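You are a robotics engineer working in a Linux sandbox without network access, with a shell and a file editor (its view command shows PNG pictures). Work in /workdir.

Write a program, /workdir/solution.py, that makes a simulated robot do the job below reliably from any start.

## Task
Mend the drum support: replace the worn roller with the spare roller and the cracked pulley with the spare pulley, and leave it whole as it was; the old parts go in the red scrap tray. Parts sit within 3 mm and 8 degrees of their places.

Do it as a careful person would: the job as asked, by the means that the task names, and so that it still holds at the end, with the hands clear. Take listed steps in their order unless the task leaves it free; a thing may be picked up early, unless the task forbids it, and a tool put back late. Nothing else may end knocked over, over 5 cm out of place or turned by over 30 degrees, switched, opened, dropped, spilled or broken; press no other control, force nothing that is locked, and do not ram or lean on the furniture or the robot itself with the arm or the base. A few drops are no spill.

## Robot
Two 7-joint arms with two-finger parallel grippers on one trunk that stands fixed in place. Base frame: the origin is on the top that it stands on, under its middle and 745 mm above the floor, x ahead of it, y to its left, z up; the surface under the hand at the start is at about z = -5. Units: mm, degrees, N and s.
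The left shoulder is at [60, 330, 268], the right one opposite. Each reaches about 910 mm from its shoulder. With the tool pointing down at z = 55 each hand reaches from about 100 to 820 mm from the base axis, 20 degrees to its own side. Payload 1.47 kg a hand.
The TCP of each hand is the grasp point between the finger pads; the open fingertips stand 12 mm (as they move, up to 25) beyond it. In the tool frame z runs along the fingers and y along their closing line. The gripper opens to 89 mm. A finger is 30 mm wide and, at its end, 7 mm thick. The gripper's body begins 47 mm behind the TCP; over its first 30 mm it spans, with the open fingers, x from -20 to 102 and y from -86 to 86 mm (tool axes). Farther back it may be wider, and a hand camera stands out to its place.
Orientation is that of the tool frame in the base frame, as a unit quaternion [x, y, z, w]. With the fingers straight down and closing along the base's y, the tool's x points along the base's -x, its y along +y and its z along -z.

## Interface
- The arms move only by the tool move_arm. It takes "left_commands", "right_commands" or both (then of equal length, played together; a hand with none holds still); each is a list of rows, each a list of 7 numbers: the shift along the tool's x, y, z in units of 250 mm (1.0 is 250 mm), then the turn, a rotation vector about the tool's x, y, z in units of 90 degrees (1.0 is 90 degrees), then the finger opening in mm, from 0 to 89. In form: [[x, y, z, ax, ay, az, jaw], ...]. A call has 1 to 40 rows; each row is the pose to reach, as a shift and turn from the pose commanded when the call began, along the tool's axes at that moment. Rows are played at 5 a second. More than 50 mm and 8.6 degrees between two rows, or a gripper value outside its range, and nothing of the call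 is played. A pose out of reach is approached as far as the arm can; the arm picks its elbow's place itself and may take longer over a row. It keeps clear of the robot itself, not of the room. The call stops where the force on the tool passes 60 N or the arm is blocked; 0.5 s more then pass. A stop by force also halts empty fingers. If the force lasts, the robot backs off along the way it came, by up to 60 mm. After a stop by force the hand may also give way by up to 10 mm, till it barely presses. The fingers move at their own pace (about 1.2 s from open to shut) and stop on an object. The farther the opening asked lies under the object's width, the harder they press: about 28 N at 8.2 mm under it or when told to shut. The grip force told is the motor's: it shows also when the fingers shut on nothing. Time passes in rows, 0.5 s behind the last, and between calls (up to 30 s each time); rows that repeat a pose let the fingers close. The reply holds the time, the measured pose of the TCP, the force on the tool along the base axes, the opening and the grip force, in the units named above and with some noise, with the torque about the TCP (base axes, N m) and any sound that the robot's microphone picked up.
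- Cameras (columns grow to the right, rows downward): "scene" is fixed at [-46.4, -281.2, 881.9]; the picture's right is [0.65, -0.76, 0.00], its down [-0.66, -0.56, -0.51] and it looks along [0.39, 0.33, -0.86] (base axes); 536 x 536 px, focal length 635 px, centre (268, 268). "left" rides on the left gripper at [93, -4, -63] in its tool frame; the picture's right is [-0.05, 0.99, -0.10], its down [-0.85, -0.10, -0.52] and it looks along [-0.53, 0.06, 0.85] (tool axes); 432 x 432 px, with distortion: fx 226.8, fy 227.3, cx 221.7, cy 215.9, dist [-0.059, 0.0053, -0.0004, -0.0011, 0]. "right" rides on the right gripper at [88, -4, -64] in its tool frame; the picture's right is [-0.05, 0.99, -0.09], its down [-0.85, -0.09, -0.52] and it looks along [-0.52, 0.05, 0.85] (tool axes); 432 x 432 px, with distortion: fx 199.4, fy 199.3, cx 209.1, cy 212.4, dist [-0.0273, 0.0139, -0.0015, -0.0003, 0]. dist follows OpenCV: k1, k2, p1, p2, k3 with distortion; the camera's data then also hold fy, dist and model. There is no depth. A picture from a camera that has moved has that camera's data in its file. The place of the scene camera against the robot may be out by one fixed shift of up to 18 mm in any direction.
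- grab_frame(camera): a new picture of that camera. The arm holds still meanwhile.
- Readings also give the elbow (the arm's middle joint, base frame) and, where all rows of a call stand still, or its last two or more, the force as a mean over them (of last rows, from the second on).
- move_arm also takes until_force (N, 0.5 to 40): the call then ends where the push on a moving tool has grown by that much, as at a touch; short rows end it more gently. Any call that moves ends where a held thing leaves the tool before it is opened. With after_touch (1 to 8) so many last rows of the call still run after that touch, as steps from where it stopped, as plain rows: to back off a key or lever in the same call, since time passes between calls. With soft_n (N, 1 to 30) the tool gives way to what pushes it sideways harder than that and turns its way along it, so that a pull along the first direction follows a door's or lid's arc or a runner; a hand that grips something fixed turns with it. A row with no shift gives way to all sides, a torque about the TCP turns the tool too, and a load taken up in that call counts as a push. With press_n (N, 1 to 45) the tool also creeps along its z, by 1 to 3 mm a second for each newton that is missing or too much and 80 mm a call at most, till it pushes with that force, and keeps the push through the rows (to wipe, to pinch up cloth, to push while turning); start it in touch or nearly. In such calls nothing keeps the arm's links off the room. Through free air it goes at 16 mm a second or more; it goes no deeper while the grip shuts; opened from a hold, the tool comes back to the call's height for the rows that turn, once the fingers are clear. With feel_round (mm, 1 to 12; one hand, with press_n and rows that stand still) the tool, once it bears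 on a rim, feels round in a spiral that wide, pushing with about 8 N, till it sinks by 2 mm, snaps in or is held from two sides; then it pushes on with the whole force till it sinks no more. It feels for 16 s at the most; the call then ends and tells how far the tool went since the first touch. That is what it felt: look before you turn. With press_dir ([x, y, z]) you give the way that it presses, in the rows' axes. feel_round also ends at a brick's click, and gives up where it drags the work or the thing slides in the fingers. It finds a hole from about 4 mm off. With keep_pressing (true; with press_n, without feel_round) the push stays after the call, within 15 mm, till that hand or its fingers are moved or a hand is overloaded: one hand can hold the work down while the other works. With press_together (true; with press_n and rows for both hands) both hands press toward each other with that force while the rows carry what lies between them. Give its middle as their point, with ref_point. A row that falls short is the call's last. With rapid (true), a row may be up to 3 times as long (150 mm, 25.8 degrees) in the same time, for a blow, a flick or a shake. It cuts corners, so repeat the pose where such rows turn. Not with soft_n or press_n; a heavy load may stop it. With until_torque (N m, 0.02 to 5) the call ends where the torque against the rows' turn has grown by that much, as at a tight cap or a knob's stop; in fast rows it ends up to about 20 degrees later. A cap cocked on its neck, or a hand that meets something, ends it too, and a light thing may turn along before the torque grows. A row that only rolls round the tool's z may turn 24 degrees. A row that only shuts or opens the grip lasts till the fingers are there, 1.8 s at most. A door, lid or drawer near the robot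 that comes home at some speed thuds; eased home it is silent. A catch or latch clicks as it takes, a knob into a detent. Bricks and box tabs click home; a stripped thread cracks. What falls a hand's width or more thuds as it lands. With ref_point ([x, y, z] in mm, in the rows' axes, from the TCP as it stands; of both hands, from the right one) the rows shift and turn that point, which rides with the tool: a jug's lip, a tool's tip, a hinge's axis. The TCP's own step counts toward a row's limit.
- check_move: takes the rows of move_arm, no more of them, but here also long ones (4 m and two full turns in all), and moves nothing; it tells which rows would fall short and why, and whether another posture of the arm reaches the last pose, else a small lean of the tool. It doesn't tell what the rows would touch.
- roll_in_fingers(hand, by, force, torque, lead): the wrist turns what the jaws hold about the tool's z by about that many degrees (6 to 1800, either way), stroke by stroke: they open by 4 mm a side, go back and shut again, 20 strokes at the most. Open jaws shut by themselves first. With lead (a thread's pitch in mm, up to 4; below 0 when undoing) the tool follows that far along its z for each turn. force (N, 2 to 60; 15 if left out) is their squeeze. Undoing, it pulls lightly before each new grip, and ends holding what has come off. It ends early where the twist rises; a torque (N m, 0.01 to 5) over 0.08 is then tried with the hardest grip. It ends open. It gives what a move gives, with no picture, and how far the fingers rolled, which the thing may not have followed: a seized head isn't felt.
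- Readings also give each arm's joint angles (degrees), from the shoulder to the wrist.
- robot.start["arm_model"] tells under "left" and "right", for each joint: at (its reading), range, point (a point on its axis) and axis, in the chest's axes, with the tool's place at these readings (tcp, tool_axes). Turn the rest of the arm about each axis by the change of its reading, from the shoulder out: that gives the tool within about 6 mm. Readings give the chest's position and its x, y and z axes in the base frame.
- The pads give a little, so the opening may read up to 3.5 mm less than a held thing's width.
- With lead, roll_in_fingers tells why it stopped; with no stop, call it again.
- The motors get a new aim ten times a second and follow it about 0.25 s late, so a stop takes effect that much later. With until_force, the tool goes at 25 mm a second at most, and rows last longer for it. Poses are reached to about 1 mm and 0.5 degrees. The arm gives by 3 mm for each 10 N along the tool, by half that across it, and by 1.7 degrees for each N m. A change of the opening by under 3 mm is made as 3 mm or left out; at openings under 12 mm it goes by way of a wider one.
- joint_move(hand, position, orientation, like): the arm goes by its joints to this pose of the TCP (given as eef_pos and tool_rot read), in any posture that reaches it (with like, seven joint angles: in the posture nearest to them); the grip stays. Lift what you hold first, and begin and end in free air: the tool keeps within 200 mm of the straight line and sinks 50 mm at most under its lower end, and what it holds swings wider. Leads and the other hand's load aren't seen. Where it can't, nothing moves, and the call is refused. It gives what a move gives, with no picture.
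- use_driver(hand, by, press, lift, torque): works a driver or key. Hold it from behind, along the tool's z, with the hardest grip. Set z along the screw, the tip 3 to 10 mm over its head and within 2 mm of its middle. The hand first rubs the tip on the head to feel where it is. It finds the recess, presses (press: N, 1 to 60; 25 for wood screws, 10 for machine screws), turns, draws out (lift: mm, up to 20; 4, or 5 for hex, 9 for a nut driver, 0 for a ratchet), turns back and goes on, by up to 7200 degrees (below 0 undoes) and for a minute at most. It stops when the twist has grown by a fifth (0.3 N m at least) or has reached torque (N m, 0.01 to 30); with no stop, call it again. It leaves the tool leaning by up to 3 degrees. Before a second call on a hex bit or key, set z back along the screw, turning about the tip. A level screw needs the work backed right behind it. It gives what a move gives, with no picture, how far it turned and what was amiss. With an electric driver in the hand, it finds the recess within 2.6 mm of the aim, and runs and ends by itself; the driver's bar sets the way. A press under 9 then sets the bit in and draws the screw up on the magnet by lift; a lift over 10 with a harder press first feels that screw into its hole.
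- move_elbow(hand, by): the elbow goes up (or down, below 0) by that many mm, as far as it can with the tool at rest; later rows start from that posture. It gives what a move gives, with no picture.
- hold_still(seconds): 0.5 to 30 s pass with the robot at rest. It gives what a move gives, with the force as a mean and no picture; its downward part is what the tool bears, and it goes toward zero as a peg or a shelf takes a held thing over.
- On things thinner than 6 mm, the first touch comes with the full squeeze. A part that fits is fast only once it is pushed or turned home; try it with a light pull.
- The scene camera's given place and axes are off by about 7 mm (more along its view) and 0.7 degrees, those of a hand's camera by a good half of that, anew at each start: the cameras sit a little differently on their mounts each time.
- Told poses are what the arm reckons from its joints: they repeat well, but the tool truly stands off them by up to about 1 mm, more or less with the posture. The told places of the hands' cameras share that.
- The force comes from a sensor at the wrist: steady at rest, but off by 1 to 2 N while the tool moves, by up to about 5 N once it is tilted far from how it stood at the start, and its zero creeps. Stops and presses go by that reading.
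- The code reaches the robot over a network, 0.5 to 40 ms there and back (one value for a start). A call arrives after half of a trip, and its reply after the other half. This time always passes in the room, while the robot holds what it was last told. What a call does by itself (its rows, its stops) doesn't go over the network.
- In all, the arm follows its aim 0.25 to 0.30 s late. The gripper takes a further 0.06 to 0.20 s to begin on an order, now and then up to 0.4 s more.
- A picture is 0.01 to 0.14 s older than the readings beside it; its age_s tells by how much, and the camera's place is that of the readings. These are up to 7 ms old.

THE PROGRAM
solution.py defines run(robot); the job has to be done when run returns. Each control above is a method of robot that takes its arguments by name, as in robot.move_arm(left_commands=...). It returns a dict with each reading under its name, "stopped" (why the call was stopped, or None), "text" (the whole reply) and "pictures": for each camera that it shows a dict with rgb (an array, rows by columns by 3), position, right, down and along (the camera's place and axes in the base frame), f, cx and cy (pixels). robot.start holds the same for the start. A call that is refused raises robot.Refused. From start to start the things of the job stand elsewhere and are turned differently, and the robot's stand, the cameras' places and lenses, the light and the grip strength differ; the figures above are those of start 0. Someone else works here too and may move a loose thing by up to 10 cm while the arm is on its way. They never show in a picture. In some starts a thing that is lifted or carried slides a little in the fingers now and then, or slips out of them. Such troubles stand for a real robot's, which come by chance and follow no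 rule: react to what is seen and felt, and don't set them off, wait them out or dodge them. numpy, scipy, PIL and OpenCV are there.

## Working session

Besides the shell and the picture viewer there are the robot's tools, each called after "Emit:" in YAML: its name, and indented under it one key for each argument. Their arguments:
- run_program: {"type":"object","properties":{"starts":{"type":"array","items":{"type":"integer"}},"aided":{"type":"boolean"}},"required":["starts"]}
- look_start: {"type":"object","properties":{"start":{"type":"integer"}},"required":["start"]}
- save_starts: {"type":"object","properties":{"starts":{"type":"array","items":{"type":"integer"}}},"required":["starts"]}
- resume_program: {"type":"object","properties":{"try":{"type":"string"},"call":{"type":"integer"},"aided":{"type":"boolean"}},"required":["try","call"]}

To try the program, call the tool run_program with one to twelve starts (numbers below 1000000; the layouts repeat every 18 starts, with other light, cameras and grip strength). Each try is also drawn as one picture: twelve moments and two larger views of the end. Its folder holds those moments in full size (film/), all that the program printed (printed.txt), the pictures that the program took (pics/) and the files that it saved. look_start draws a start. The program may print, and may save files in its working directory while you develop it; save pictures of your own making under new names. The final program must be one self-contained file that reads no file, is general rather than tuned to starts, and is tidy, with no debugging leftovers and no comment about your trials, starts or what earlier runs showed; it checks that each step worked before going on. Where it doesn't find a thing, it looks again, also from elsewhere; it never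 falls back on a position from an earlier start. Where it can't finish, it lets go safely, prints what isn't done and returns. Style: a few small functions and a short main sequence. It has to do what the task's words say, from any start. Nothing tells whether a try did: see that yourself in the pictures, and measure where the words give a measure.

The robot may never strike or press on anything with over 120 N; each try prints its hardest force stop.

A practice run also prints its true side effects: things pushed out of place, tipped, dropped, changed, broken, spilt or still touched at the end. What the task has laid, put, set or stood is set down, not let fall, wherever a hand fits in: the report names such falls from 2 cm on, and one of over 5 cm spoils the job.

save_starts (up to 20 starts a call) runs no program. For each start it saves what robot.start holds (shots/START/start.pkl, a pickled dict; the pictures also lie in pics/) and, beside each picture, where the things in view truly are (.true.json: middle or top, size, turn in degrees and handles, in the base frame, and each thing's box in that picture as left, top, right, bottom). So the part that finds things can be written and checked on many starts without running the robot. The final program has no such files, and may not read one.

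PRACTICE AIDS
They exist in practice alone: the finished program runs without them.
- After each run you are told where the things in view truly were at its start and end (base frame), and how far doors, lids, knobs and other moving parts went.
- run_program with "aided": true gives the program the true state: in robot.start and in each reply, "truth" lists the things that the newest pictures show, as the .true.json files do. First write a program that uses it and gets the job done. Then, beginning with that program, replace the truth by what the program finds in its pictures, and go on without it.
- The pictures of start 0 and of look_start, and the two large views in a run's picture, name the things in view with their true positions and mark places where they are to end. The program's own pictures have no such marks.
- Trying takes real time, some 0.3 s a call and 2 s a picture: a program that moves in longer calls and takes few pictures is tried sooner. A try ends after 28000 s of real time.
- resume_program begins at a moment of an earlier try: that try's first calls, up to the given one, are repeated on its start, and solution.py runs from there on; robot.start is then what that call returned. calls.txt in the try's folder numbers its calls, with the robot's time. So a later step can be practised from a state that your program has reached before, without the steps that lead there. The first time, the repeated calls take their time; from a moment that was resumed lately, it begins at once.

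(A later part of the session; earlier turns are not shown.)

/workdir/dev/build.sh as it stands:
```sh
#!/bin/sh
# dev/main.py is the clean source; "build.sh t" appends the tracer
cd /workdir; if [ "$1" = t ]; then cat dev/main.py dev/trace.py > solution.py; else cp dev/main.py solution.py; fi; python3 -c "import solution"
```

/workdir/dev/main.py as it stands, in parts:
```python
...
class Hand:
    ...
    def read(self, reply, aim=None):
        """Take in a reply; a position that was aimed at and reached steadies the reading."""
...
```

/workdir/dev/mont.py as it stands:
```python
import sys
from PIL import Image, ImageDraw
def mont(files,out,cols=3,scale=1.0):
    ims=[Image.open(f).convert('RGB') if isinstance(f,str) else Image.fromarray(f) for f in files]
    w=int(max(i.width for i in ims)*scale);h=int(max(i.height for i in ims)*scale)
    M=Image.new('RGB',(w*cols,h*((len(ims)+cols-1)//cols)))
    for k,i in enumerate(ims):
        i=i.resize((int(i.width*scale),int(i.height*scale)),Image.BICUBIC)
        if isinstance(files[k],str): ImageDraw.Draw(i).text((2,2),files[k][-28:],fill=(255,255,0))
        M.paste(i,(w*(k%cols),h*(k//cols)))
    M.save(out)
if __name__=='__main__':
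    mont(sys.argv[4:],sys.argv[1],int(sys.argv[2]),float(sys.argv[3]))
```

View /workdir/runs/027_start120/film.png

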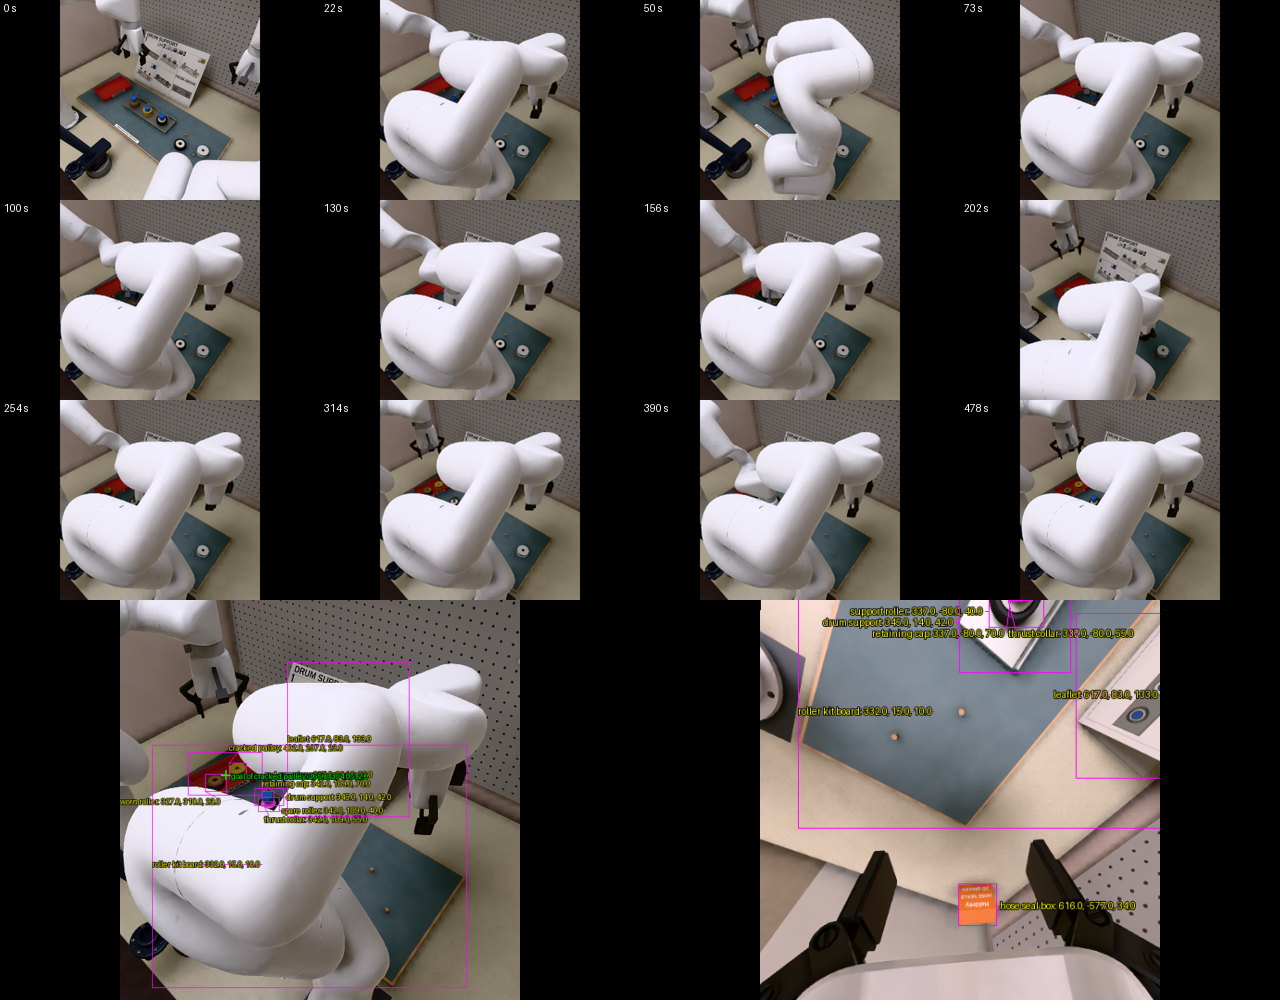

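```bash
cd /workdir; ls runs/027_start120 runs/027_start120/pics | tail -30; cat dev/pics.py
```

```text
309_left.json
309_left.png
313_left.json
313_left.png
318_left.json
318_left.png
322_left.json
322_left.png
328_left.json
328_left.png
337_left.json
337_left.png
342_right.json
342_right.png
347_left.json
347_left.png
352_left.json
352_left.png
358_left.json
358_left.png
364_left.json
364_left.png
375_left.json
375_left.png
377_left.json
377_left.png
379_left.json
379_left.png
381_left.json
381_left.png
import sys; sys.path[:0]=['dev']
from tr import *
from PIL import Image
# pics.py RUN NAME i j k / RUN NAME i j ...
ims=[]
for grp in ' '.join(sys.argv[1:]).split(' / '):
    run,name,*calls=grp.split();L=load(run)
    for i in map(int,calls):
        while L[i-1]['call']!='grab_frame':i+=1
        print(run,i,[(t['centre'],t.get('tilt')) for t in L[i-1]['r'].get('truth',[]) if name.replace('_',' ') in t['name']])
        ims.append(Image.open(picfile(run,L,i)).convert('RGB'))
n=min(4,len(ims));W=Image.new('RGB',(432*n,432*-(-len(ims)//n)))
for k,im in enumerate(ims):W.paste(im,(432*(k%n),432*(k//n)))
W.save('tmp/m.png')
```

```bash
cd /workdir && P=runs/027_start120/pics; python3 dev/mont.py tmp/m.png 3 1 $P/358_left.png $P/364_left.png $P/375_left.png $P/377_left.png $P/379_left.png $P/381_left.png; ls runs/027_start120; cat runs/027_start120/printed.txt | tail; python3 - <<'E'
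import ast,re
src=open('/workdir/dev/main.py').read()
print('long',[i+1 for i,l in enumerate(src.splitlines()) if len(l)>120])
t=ast.parse(src)
names=set()
for n in ast.walk(t):
    if isinstance(n,(ast.FunctionDef,ast.ClassDef)):names.add(n.name)
    if isinstance(n,ast.Name) and isinstance(n.ctx,ast.Store):names.add(n.id)
    if isinstance(n,ast.alias):names.add(n.asname or n.name)
    if isinstance(n,ast.Attribute) and isinstance(n.ctx,ast.Store):names.add(n.attr)
print('once',[n for n in names if len(re.findall(r'\b'+n+r'\b',src))<2])
for f in ast.walk(t):
    if isinstance(f,ast.FunctionDef):
        st={n.id for n in ast.walk(f) if isinstance(n,ast.Name) and isinstance(n.ctx,ast.Store)}|{a.arg for a in f.args.args}
        ld={n.id for n in ast.walk(f) if isinstance(n,ast.Name) and isinstance(n.ctx,ast.Load)}
        if st-ld-{'_','self'}:print(f.name,st-ld-{'_','self'})
E
```

```text
calls.txt
film
film.png
pics
printed.txt
solution.py
trace.pkl
The drum support is mended.
long []
once []
```

View /workdir/tmp/m.png

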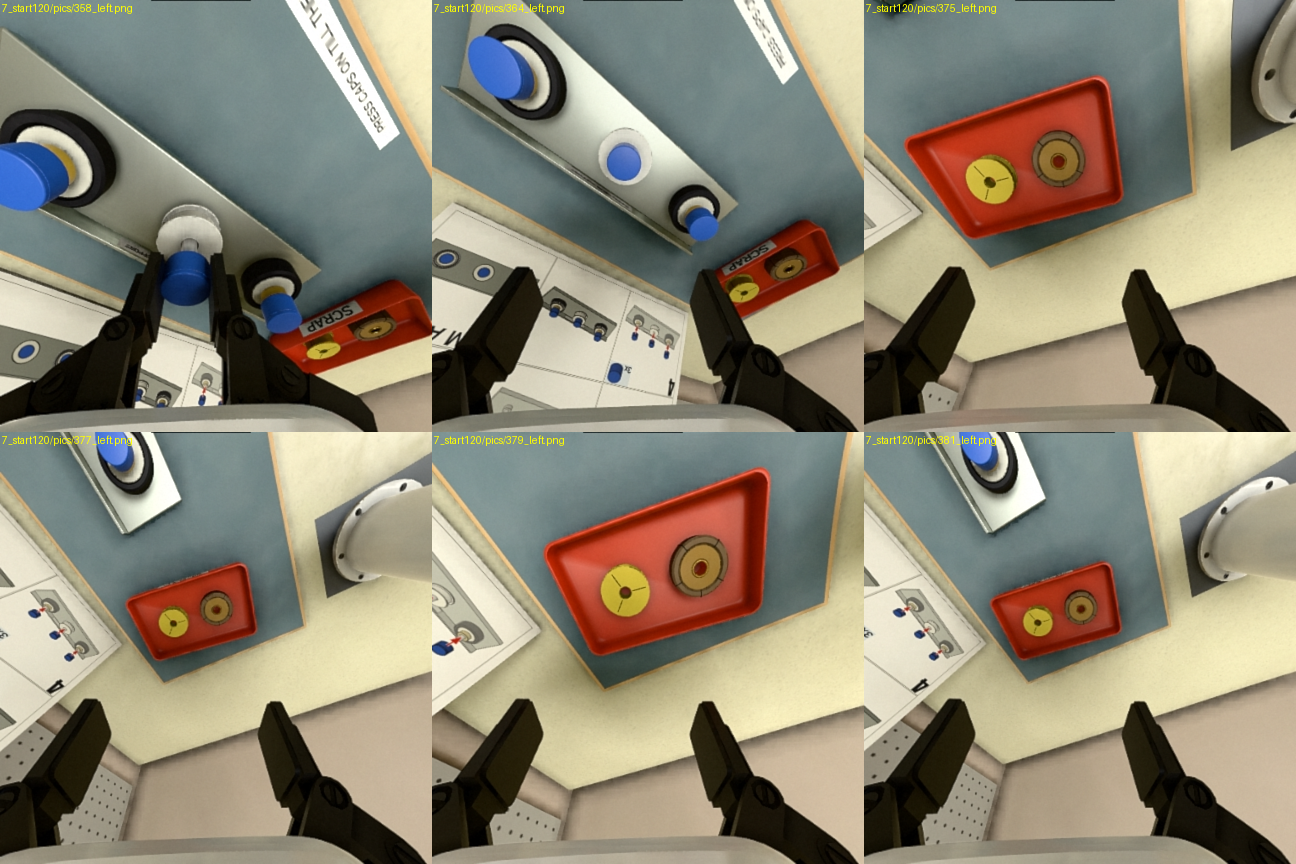

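```bash
cd /workdir && sh dev/build.sh && cmp solution.py dev/main_026.py && echo clean; grep -n -i -E "truth|open\(|pickle|trace|debug" solution.py; ls runs | tail -2
```

```text
clean
027_start124
027_start125
```

Emit:
run_program:
  starts: [306,307,308,309,310,311,312,313,314]

```text
start 306: the program ran to its end; ended at 475 s after 344 calls; force stops 0; side effects: none; picture: runs/028_start306/film.png
truly, at the start (base frame, mm): spare roller middle [328.0, -233.0, 14.0], turned -16.0 degrees; support roller middle [359.0, -35.0, 36.0], turned -91.0 degrees; spare pulley middle [318.0, -305.0, 14.0], turned -28.0 degrees; thrust collar middle [359.0, -35.0, 52.0], turned -91.0 degrees; retaining cap middle [361.0, 163.0, 68.0], turned -91.0 degrees; retaining cap middle [359.0, -35.0, 68.0], turned -91.0 degrees; retaining cap middle [360.0, 64.0, 57.0], turned -91.0 degrees; worn roller middle [361.0, 163.0, 36.0], turned -91.0 degrees; cracked pulley middle [360.0, 64.0, 36.0], turned -91.0 degrees; scrap top [396.0, 343.0, 7.0], turned 98.0 degrees; red scrap tray middle [396.0, 343.0, 18.0], turned 98.0 degrees; drum support middle [366.0, 64.0, 38.0], turned -91.0 degrees; roller kit board middle [358.0, 50.0, 5.0], turned -91.0 degrees; leaflet middle [654.0, 11.0, 127.0], turned -94.0 degrees
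truly, at the end (base frame, mm): spare roller middle [361.0, 163.0, 36.0], turned 14.0 degrees; support roller middle [359.0, -35.0, 36.0], turned -91.0 degrees; spare pulley middle [360.0, 64.0, 36.0], turned -4.0 degrees; thrust collar middle [359.0, -35.0, 52.0], turned -91.0 degrees; retaining cap middle [361.0, 163.0, 68.0], turned -61.0 degrees; retaining cap middle [359.0, -35.0, 68.0], turned -91.0 degrees; retaining cap middle [360.0, 64.0, 57.0], turned -62.0 degrees; worn roller middle [389.0, 377.0, 18.0], turned 15.0 degrees; cracked pulley middle [401.0, 306.0, 18.0], turned 14.0 degrees; scrap top [396.0, 343.0, 7.0], turned 98.0 degrees; red scrap tray middle [396.0, 343.0, 18.0], turned 98.0 degrees; roller kit board middle [358.0, 50.0, 5.0], turned -91.0 degrees; drum support middle [366.0, 64.0, 38.0], turned -91.0 degrees; leaflet middle [654.0, 11.0, 127.0], turned -94.0 degrees; hose seal box middle [651.0, -547.0, 30.0], turned -65.0 degrees
Setback in the step 'put the roller's cap back': it was not between the fingers.
The drum support is mended.

start 307: the program ran to its end; ended at 520 s after 364 calls; force stops 0; side effects: none; picture: runs/028_start307/film.png
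truly, at the start (base frame, mm): spare roller middle [422.0, -286.0, 10.0], turned 118.0 degrees; support roller middle [362.0, -76.0, 31.0], turned -79.0 degrees; spare pulley middle [313.0, -291.0, 10.0], turned -32.0 degrees; thrust collar middle [362.0, -76.0, 46.0], turned -79.0 degrees; retaining cap middle [327.0, 107.0, 61.0], turned -79.0 degrees; retaining cap middle [362.0, -76.0, 61.0], turned -79.0 degrees; retaining cap middle [344.0, 15.0, 51.0], turned -79.0 degrees; worn roller middle [327.0, 107.0, 31.0], turned -79.0 degrees; cracked pulley middle [344.0, 15.0, 31.0], turned -79.0 degrees; scrap top [327.0, 312.0, 4.0], turned 146.0 degrees; drum support middle [350.0, 16.0, 33.0], turned -79.0 degrees; roller kit board middle [333.0, 19.0, 1.0], turned -87.0 degrees; leaflet middle [624.0, 30.0, 124.0], turned -88.0 degrees; red scrap tray middle [327.0, 312.0, 14.0], turned 146.0 degrees; hose seal box middle [697.0, -473.0, 26.0], turned -113.0 degrees
truly, at the end (base frame, mm): spare roller middle [327.0, 107.0, 31.0], turned -106.0 degrees; support roller middle [362.0, -76.0, 31.0], turned -79.0 degrees; spare pulley middle [344.0, 16.0, 31.0], turned -29.0 degrees; thrust collar middle [327.0, 108.0, 46.0], turned -48.0 degrees; thrust collar middle [362.0, -76.0, 46.0], turned -79.0 degrees; retaining cap middle [327.0, 107.0, 61.0], turned -58.0 degrees; retaining cap middle [362.0, -76.0, 61.0], turned -79.0 degrees; retaining cap middle [344.0, 15.0, 51.0], turned -50.0 degrees; worn roller middle [296.0, 330.0, 14.0], turned -24.0 degrees; cracked pulley middle [356.0, 292.0, 14.0], turned -24.0 degrees; scrap top [327.0, 312.0, 4.0], turned 146.0 degrees; red scrap tray middle [327.0, 312.0, 14.0], turned 146.0 degrees; drum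 support middle [350.0, 16.0, 33.0], turned -79.0 degrees; leaflet middle [624.0, 30.0, 124.0], turned -88.0 degrees; roller kit board middle [333.0, 19.0, 1.0], turned -87.0 degrees; hose seal box middle [697.0, -473.0, 26.0], turned -113.0 degrees
Setback in the step 'fit the spare roller': the fingers met something beside it and nudged it away.
The drum support is mended.

start 308: the program ran to its end; ended at 459 s after 333 calls; force stops 0; side effects: none; picture: runs/028_start308/film.png
truly, at the start (base frame, mm): spare roller middle [381.0, -102.0, 12.0], turned -21.0 degrees; support roller middle [375.0, 52.0, 33.0], turned -75.0 degrees; spare pulley middle [452.0, -295.0, 4.0], turned -97.0 degrees; thrust collar middle [327.0, 232.0, 48.0], turned -75.0 degrees; thrust collar middle [375.0, 52.0, 48.0], turned -75.0 degrees; retaining cap middle [327.0, 232.0, 63.0], turned -75.0 degrees; retaining cap middle [375.0, 52.0, 63.0], turned -75.0 degrees; retaining cap middle [351.0, 142.0, 53.0], turned -75.0 degrees; worn roller middle [327.0, 232.0, 33.0], turned -75.0 degrees; cracked pulley middle [351.0, 142.0, 33.0], turned -75.0 degrees; scrap top [298.0, 413.0, 6.0], turned -168.0 degrees; drum support middle [356.0, 143.0, 35.0], turned -75.0 degrees; red scrap tray middle [298.0, 413.0, 16.0], turned -168.0 degrees; roller kit board middle [353.0, 129.0, 4.0], turned -77.0 degrees; leaflet middle [634.0, 212.0, 126.0], turned -76.0 degrees
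truly, at the end (base frame, mm): spare roller middle [327.0, 232.0, 33.0], turned -42.0 degrees; support roller middle [375.0, 52.0, 33.0], turned -75.0 degrees; spare pulley middle [352.0, 142.0, 33.0], turned -57.0 degrees; thrust collar middle [375.0, 52.0, 48.0], turned -75.0 degrees; retaining cap middle [327.0, 232.0, 63.0], turned -55.0 degrees; retaining cap middle [375.0, 52.0, 63.0], turned -75.0 degrees; retaining cap middle [351.0, 142.0, 53.0], turned -51.0 degrees; worn roller middle [337.0, 418.0, 16.0], turned 21.0 degrees; cracked pulley middle [260.0, 403.0, 16.0], turned 22.0 degrees; scrap top [298.0, 413.0, 6.0], turned -168.0 degrees; red scrap tray middle [298.0, 413.0, 16.0], turned -168.0 degrees; roller kit board middle [353.0, 129.0, 4.0], turned -77.0 degrees; drum support middle [356.0, 143.0, 35.0], turned -75.0 degrees; leaflet middle [634.0, 212.0, 126.0], turned -76.0 degrees
The drum support is mended.

start 309: the program ran to its end; ended at 476 s after 345 calls; force stops 0; side effects: none; picture: runs/028_start309/film.png
truly, at the start (base frame, mm): spare roller middle [365.0, -223.0, 15.0], turned -104.0 degrees; support roller middle [288.0, -25.0, 36.0], turned -92.0 degrees; spare pulley middle [281.0, -325.0, 15.0], turned -62.0 degrees; thrust collar middle [293.0, 164.0, 51.0], turned -92.0 degrees; thrust collar middle [288.0, -25.0, 51.0], turned -92.0 degrees; retaining cap middle [293.0, 164.0, 66.0], turned -92.0 degrees; retaining cap middle [288.0, -25.0, 66.0], turned -92.0 degrees; retaining cap middle [291.0, 69.0, 56.0], turned -92.0 degrees; worn roller middle [293.0, 164.0, 36.0], turned -92.0 degrees; cracked pulley middle [291.0, 69.0, 36.0], turned -92.0 degrees; scrap top [298.0,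 347.0, 9.0], turned 93.0 degrees; leaflet middle [588.0, 18.0, 129.0], turned -89.0 degrees; red scrap tray middle [298.0, 347.0, 19.0], turned 93.0 degrees; drum support middle [296.0, 69.0, 38.0], turned -92.0 degrees; roller kit board middle [295.0, 69.0, 6.0], turned -92.0 degrees; hose seal box middle [586.0, -488.0, 29.0], turned -113.0 degrees
truly, at the end (base frame, mm): spare roller middle [294.0, 164.0, 36.0], turned -125.0 degrees; support roller middle [288.0, -25.0, 36.0], turned -92.0 degrees; spare pulley middle [291.0, 69.0, 36.0], turned 74.0 degrees; thrust collar middle [294.0, 163.0, 51.0], turned -89.0 degrees; thrust collar middle [288.0, -25.0, 51.0], turned -92.0 degrees; retaining cap middle [294.0, 164.0, 66.0], turned -71.0 degrees; retaining cap middle [288.0, -25.0, 66.0], turned -92.0 degrees; worn roller middle [296.0, 387.0, 19.0], turned 13.0 degrees; cracked pulley middle [300.0, 308.0, 19.0], turned 11.0 degrees; scrap top [298.0, 347.0, 9.0], turned 93.0 degrees; red scrap tray middle [298.0, 347.0, 19.0], turned 93.0 degrees; drum support middle [297.0, 69.0, 38.0], turned -92.0 degrees; roller kit board middle [295.0, 69.0, 6.0], turned -92.0 degrees; leaflet middle [588.0, 18.0, 129.0], turned -89.0 degrees; hose seal box middle [586.0, -488.0, 29.0], turned -113.0 degrees
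The drum support is mended.

start 310: the program ran to its end; ended at 476 s after 342 calls; force stops 0; side effects: none; picture: runs/028_start310/film.png
truly, at the start (base frame, mm): spare roller middle [363.0, -332.0, 11.0], turned -74.0 degrees; support roller middle [295.0, -157.0, 32.0], turned -95.0 degrees; spare pulley middle [248.0, -409.0, 11.0], turned -23.0 degrees; thrust collar middle [295.0, -157.0, 47.0], turned -95.0 degrees; retaining cap middle [310.0, 29.0, 62.0], turned -95.0 degrees; retaining cap middle [295.0, -157.0, 62.0], turned -95.0 degrees; retaining cap middle [303.0, -64.0, 52.0], turned -95.0 degrees; worn roller middle [310.0, 29.0, 32.0], turned -95.0 degrees; cracked pulley middle [303.0, -64.0, 32.0], turned -95.0 degrees; scrap top [358.0, 212.0, 5.0], turned 82.0 degrees; drum support middle [308.0, -64.0, 34.0], turned -95.0 degrees; roller kit board middle [307.0, -64.0, 2.0], turned -95.0 degrees; red scrap tray middle [358.0, 212.0, 15.0], turned 82.0 degrees; leaflet middle [586.0, -135.0, 125.0], turned -91.0 degrees; hose seal box middle [610.0, -624.0, 26.0], turned -74.0 degrees
truly, at the end (base frame, mm): spare roller middle [310.0, 29.0, 32.0], turned -78.0 degrees; support roller middle [296.0, -157.0, 32.0], turned -95.0 degrees; spare pulley middle [303.0, -64.0, 32.0], turned 176.0 degrees; thrust collar middle [296.0, -157.0, 47.0], turned -95.0 degrees; retaining cap middle [310.0, 29.0, 62.0], turned -85.0 degrees; retaining cap middle [296.0, -157.0, 62.0], turned -95.0 degrees; retaining cap middle [303.0, -64.0, 52.0], turned -105.0 degrees; worn roller middle [362.0, 251.0, 15.0], turned 2.0 degrees; cracked pulley middle [352.0, 173.0, 15.0], turned -88.0 degrees; scrap top [358.0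, 212.0, 5.0], turned 82.0 degrees; red scrap tray middle [358.0, 212.0, 15.0], turned 82.0 degrees; drum support middle [308.0, -64.0, 34.0], turned -95.0 degrees; leaflet middle [586.0, -135.0, 125.0], turned -91.0 degrees; roller kit board middle [307.0, -64.0, 2.0], turned -95.0 degrees; hose seal box middle [610.0, -624.0, 26.0], turned -74.0 degrees
The drum support is mended.

start 311: the program ran to its end; ended at 478 s after 342 calls; force stops 0; side effects: none; picture: runs/028_start311/film.png
truly, at the start (base frame, mm): spare roller middle [451.0, -124.0, 10.0], turned 52.0 degrees; support roller middle [370.0, 35.0, 31.0], turned -73.0 degrees; spare pulley middle [474.0, -201.0, 10.0], turned -111.0 degrees; thrust collar middle [314.0, 212.0, 46.0], turned -73.0 degrees; thrust collar middle [370.0, 35.0, 46.0], turned -73.0 degrees; retaining cap middle [314.0, 212.0, 61.0], turned -73.0 degrees; retaining cap middle [370.0, 35.0, 61.0], turned -73.0 degrees; retaining cap middle [342.0, 123.0, 50.0], turned -73.0 degrees; worn roller middle [314.0, 212.0, 31.0], turned -73.0 degrees; cracked pulley middle [342.0, 123.0, 31.0], turned -73.0 degrees; scrap top [321.0, 412.0, 4.0], turned -74.0 degrees; leaflet middle [610.0, 318.0, 124.0], turned -79.0 degrees; drum support middle [347.0, 125.0, 32.0], turned -73.0 degrees; roller kit board middle [336.0, 142.0, 1.0], turned -79.0 degrees; red scrap tray middle [321.0, 412.0, 15.0], turned -74.0 degrees
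truly, at the end (base frame, mm): spare roller middle [314.0, 212.0, 31.0], turned 41.0 degrees; support roller middle [370.0, 35.0, 31.0], turned -73.0 degrees; spare pulley middle [342.0, 124.0, 31.0], turned -51.0 degrees; thrust collar middle [370.0, 35.0, 46.0], turned -73.0 degrees; retaining cap middle [314.0, 212.0, 61.0], turned -76.0 degrees; retaining cap middle [370.0, 35.0, 61.0], turned -73.0 degrees; retaining cap middle [342.0, 123.0, 50.0], turned -73.0 degrees; worn roller middle [310.0, 452.0, 14.0], turned 25.0 degrees; cracked pulley middle [332.0, 372.0, 14.0], turned 26.0 degrees; scrap top [321.0, 412.0, 4.0], turned -74.0 degrees; red scrap tray middle [321.0, 412.0, 15.0], turned -74.0 degrees; leaflet middle [610.0, 318.0, 124.0], turned -79.0 degrees; roller kit board middle [336.0, 142.0, 1.0], turned -79.0 degrees; drum support middle [347.0, 125.0, 32.0], turned -73.0 degrees; hose seal box middle [780.0, -339.0, 26.0], turned -113.0 degrees
The drum support is mended.

start 312: the program ran to its end; ended at 522 s after 366 calls; force stops 0; side effects: none; picture: runs/028_start312/film.png
truly, at the start (base frame, mm): spare roller middle [476.0, -339.0, 18.0], turned 74.0 degrees; support roller middle [349.0, -163.0, 40.0], turned -98.0 degrees; spare pulley middle [368.0, -478.0, 18.0], turned -137.0 degrees; thrust collar middle [375.0, 34.0, 56.0], turned -98.0 degrees; thrust collar middle [349.0, -163.0, 56.0], turned -98.0 degrees; retaining cap middle [375.0, 34.0, 72.0], turned -98.0 degrees; retaining cap middle [349.0, -163.0, 72.0], turned -98.0 degrees; retaining cap middle [362.0, -64.0, 61.0], turned -98.0 degrees; worn roller middle [375.0, 34.0, 40.0], turned -98.0 degrees; cracked pulley middle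 [362.0, -64.0, 40.0], turned -98.0 degrees; scrap top [422.0, 237.0, 11.0], turned 163.0 degrees; drum support middle [368.0, -65.0, 42.0], turned -98.0 degrees; roller kit board middle [387.0, -75.0, 8.0], turned -93.0 degrees; red scrap tray middle [422.0, 237.0, 23.0], turned 163.0 degrees; leaflet middle [680.0, 11.0, 131.0], turned -92.0 degrees
truly, at the end (base frame, mm): spare roller middle [375.0, 35.0, 40.0], turned 148.0 degrees; support roller middle [349.0, -163.0, 40.0], turned -98.0 degrees; spare pulley middle [362.0, -64.0, 40.0], turned 2.0 degrees; thrust collar middle [375.0, 34.0, 56.0], turned -64.0 degrees; thrust collar middle [349.0, -163.0, 56.0], turned -98.0 degrees; retaining cap middle [376.0, 35.0, 72.0], turned -101.0 degrees; retaining cap middle [349.0, -163.0, 72.0], turned -98.0 degrees; retaining cap middle [362.0, -64.0, 61.0], turned -119.0 degrees; worn roller middle [456.0, 224.0, 22.0], turned -7.0 degrees; cracked pulley middle [386.0, 246.0, 22.0], turned -7.0 degrees; scrap top [422.0, 237.0, 11.0], turned 163.0 degrees; red scrap tray middle [422.0, 237.0, 23.0], turned 163.0 degrees; leaflet middle [680.0, 11.0, 131.0], turned -92.0 degrees; drum support middle [368.0, -65.0, 42.0], turned -98.0 degrees; roller kit board middle [387.0, -75.0, 8.0], turned -93.0 degrees
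Setback in the step 'put the collar back': it was not between the fingers.
The drum support is mended.

start 313: the program ran to its end; ended at 518 s after 369 calls; force stops 0; side effects: none; picture: runs/028_start313/film.png
truly, at the start (base frame, mm): spare roller middle [248.0, -223.0, 14.0], turned -124.0 degrees; support roller middle [308.0, -15.0, 34.0], turned -102.0 degrees; spare pulley middle [192.0, -266.0, 14.0], turned 115.0 degrees; thrust collar middle [345.0, 167.0, 50.0], turned -102.0 degrees; retaining cap middle [345.0, 167.0, 64.0], turned -102.0 degrees; retaining cap middle [308.0, -15.0, 64.0], turned -102.0 degrees; retaining cap middle [326.0, 76.0, 54.0], turned -102.0 degrees; worn roller middle [345.0, 167.0, 34.0], turned -102.0 degrees; cracked pulley middle [326.0, 76.0, 34.0], turned -102.0 degrees; scrap top [413.0, 334.0, 8.0], turned 68.0 degrees; drum support middle [332.0, 75.0, 36.0], turned -102.0 degrees; roller kit board middle [321.0, 85.0, 5.0], turned -105.0 degrees; leaflet middle [595.0, -11.0, 128.0], turned -110.0 degrees; red scrap tray middle [413.0, 334.0, 19.0], turned 68.0 degrees
truly, at the end (base frame, mm): spare roller middle [346.0, 167.0, 34.0], turned 5.0 degrees; support roller middle [308.0, -15.0, 34.0], turned -102.0 degrees; spare pulley middle [327.0, 77.0, 34.0], turned -179.0 degrees; thrust collar middle [308.0, -15.0, 50.0], turned -102.0 degrees; retaining cap middle [346.0, 167.0, 64.0], turned -91.0 degrees; retaining cap middle [308.0, -15.0, 64.0], turned -102.0 degrees; retaining cap middle [327.0, 76.0, 54.0], turned -73.0 degrees; worn roller middle [399.0, 301.0, 18.0], turned -25.0 degrees; cracked pulley middle [427.0, 369.0, 18.0], turned -13.0 degrees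; scrap top [413.0, 334.0, 8.0], turned 68.0 degrees; red scrap tray middle [413.0, 334.0, 19.0], turned 68.0 degrees; drum support middle [332.0, 75.0, 36.0], turned -102.0 degrees; roller kit board middle [321.0, 85.0, 5.0], turned -105.0 degrees; leaflet middle [595.0, -11.0, 128.0], turned -110.0 degrees; hose seal box middle [497.0, -553.0, 24.0], turned -52.0 degrees
Setback in the step 'fit the spare pulley': it was not between the fingers.
The drum support is mended.

start 314: the program ran to its end; ended at 513 s after 345 calls; force stops 0; side effects: none; picture: runs/028_start314/film.png
truly, at the start (base frame, mm): spare roller middle [297.0, -308.0, 18.0], turned 123.0 degrees; support roller middle [363.0, 1.0, 40.0], turned -99.0 degrees; spare pulley middle [355.0, -239.0, 18.0], turned -131.0 degrees; thrust collar middle [363.0, 1.0, 56.0], turned -99.0 degrees; retaining cap middle [395.0, 196.0, 72.0], turned -99.0 degrees; retaining cap middle [363.0, 1.0, 72.0], turned -99.0 degrees; retaining cap middle [379.0, 99.0, 61.0], turned -99.0 degrees; worn roller middle [395.0, 196.0, 40.0], turned -99.0 degrees; cracked pulley middle [379.0, 99.0, 40.0], turned -99.0 degrees; scrap top [435.0, 379.0, 11.0], turned 89.0 degrees; drum support middle [385.0, 98.0, 42.0], turned -99.0 degrees; red scrap tray middle [435.0, 379.0, 22.0], turned 89.0 degrees; roller kit board middle [376.0, 88.0, 9.0], turned -99.0 degrees; leaflet middle [672.0, 54.0, 131.0], turned -98.0 degrees
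truly, at the end (base frame, mm): spare roller middle [396.0, 196.0, 40.0], turned 108.0 degrees; support roller middle [363.0, 1.0, 40.0], turned -99.0 degrees; spare pulley middle [379.0, 99.0, 40.0], turned -148.0 degrees; thrust collar middle [363.0, 1.0, 56.0], turned -99.0 degrees; retaining cap middle [395.0, 196.0, 72.0], turned -78.0 degrees; retaining cap middle [363.0, 1.0, 72.0], turned -99.0 degrees; retaining cap middle [379.0, 99.0, 61.0], turned -70.0 degrees; worn roller middle [433.0, 340.0, 22.0], turned -9.0 degrees; cracked pulley middle [437.0, 416.0, 22.0], turned 5.0 degrees; scrap top [435.0, 379.0, 11.0], turned 89.0 degrees; red scrap tray middle [435.0, 379.0, 22.0], turned 89.0 degrees; drum support middle [385.0, 98.0, 42.0], turned -99.0 degrees; roller kit board middle [376.0, 88.0, 9.0], turned -99.0 degrees; leaflet middle [672.0, 54.0, 131.0], turned -98.0 degrees; hose seal box middle [594.0, -506.0, 30.0], turned -98.0 degrees
The drum support is mended.
```

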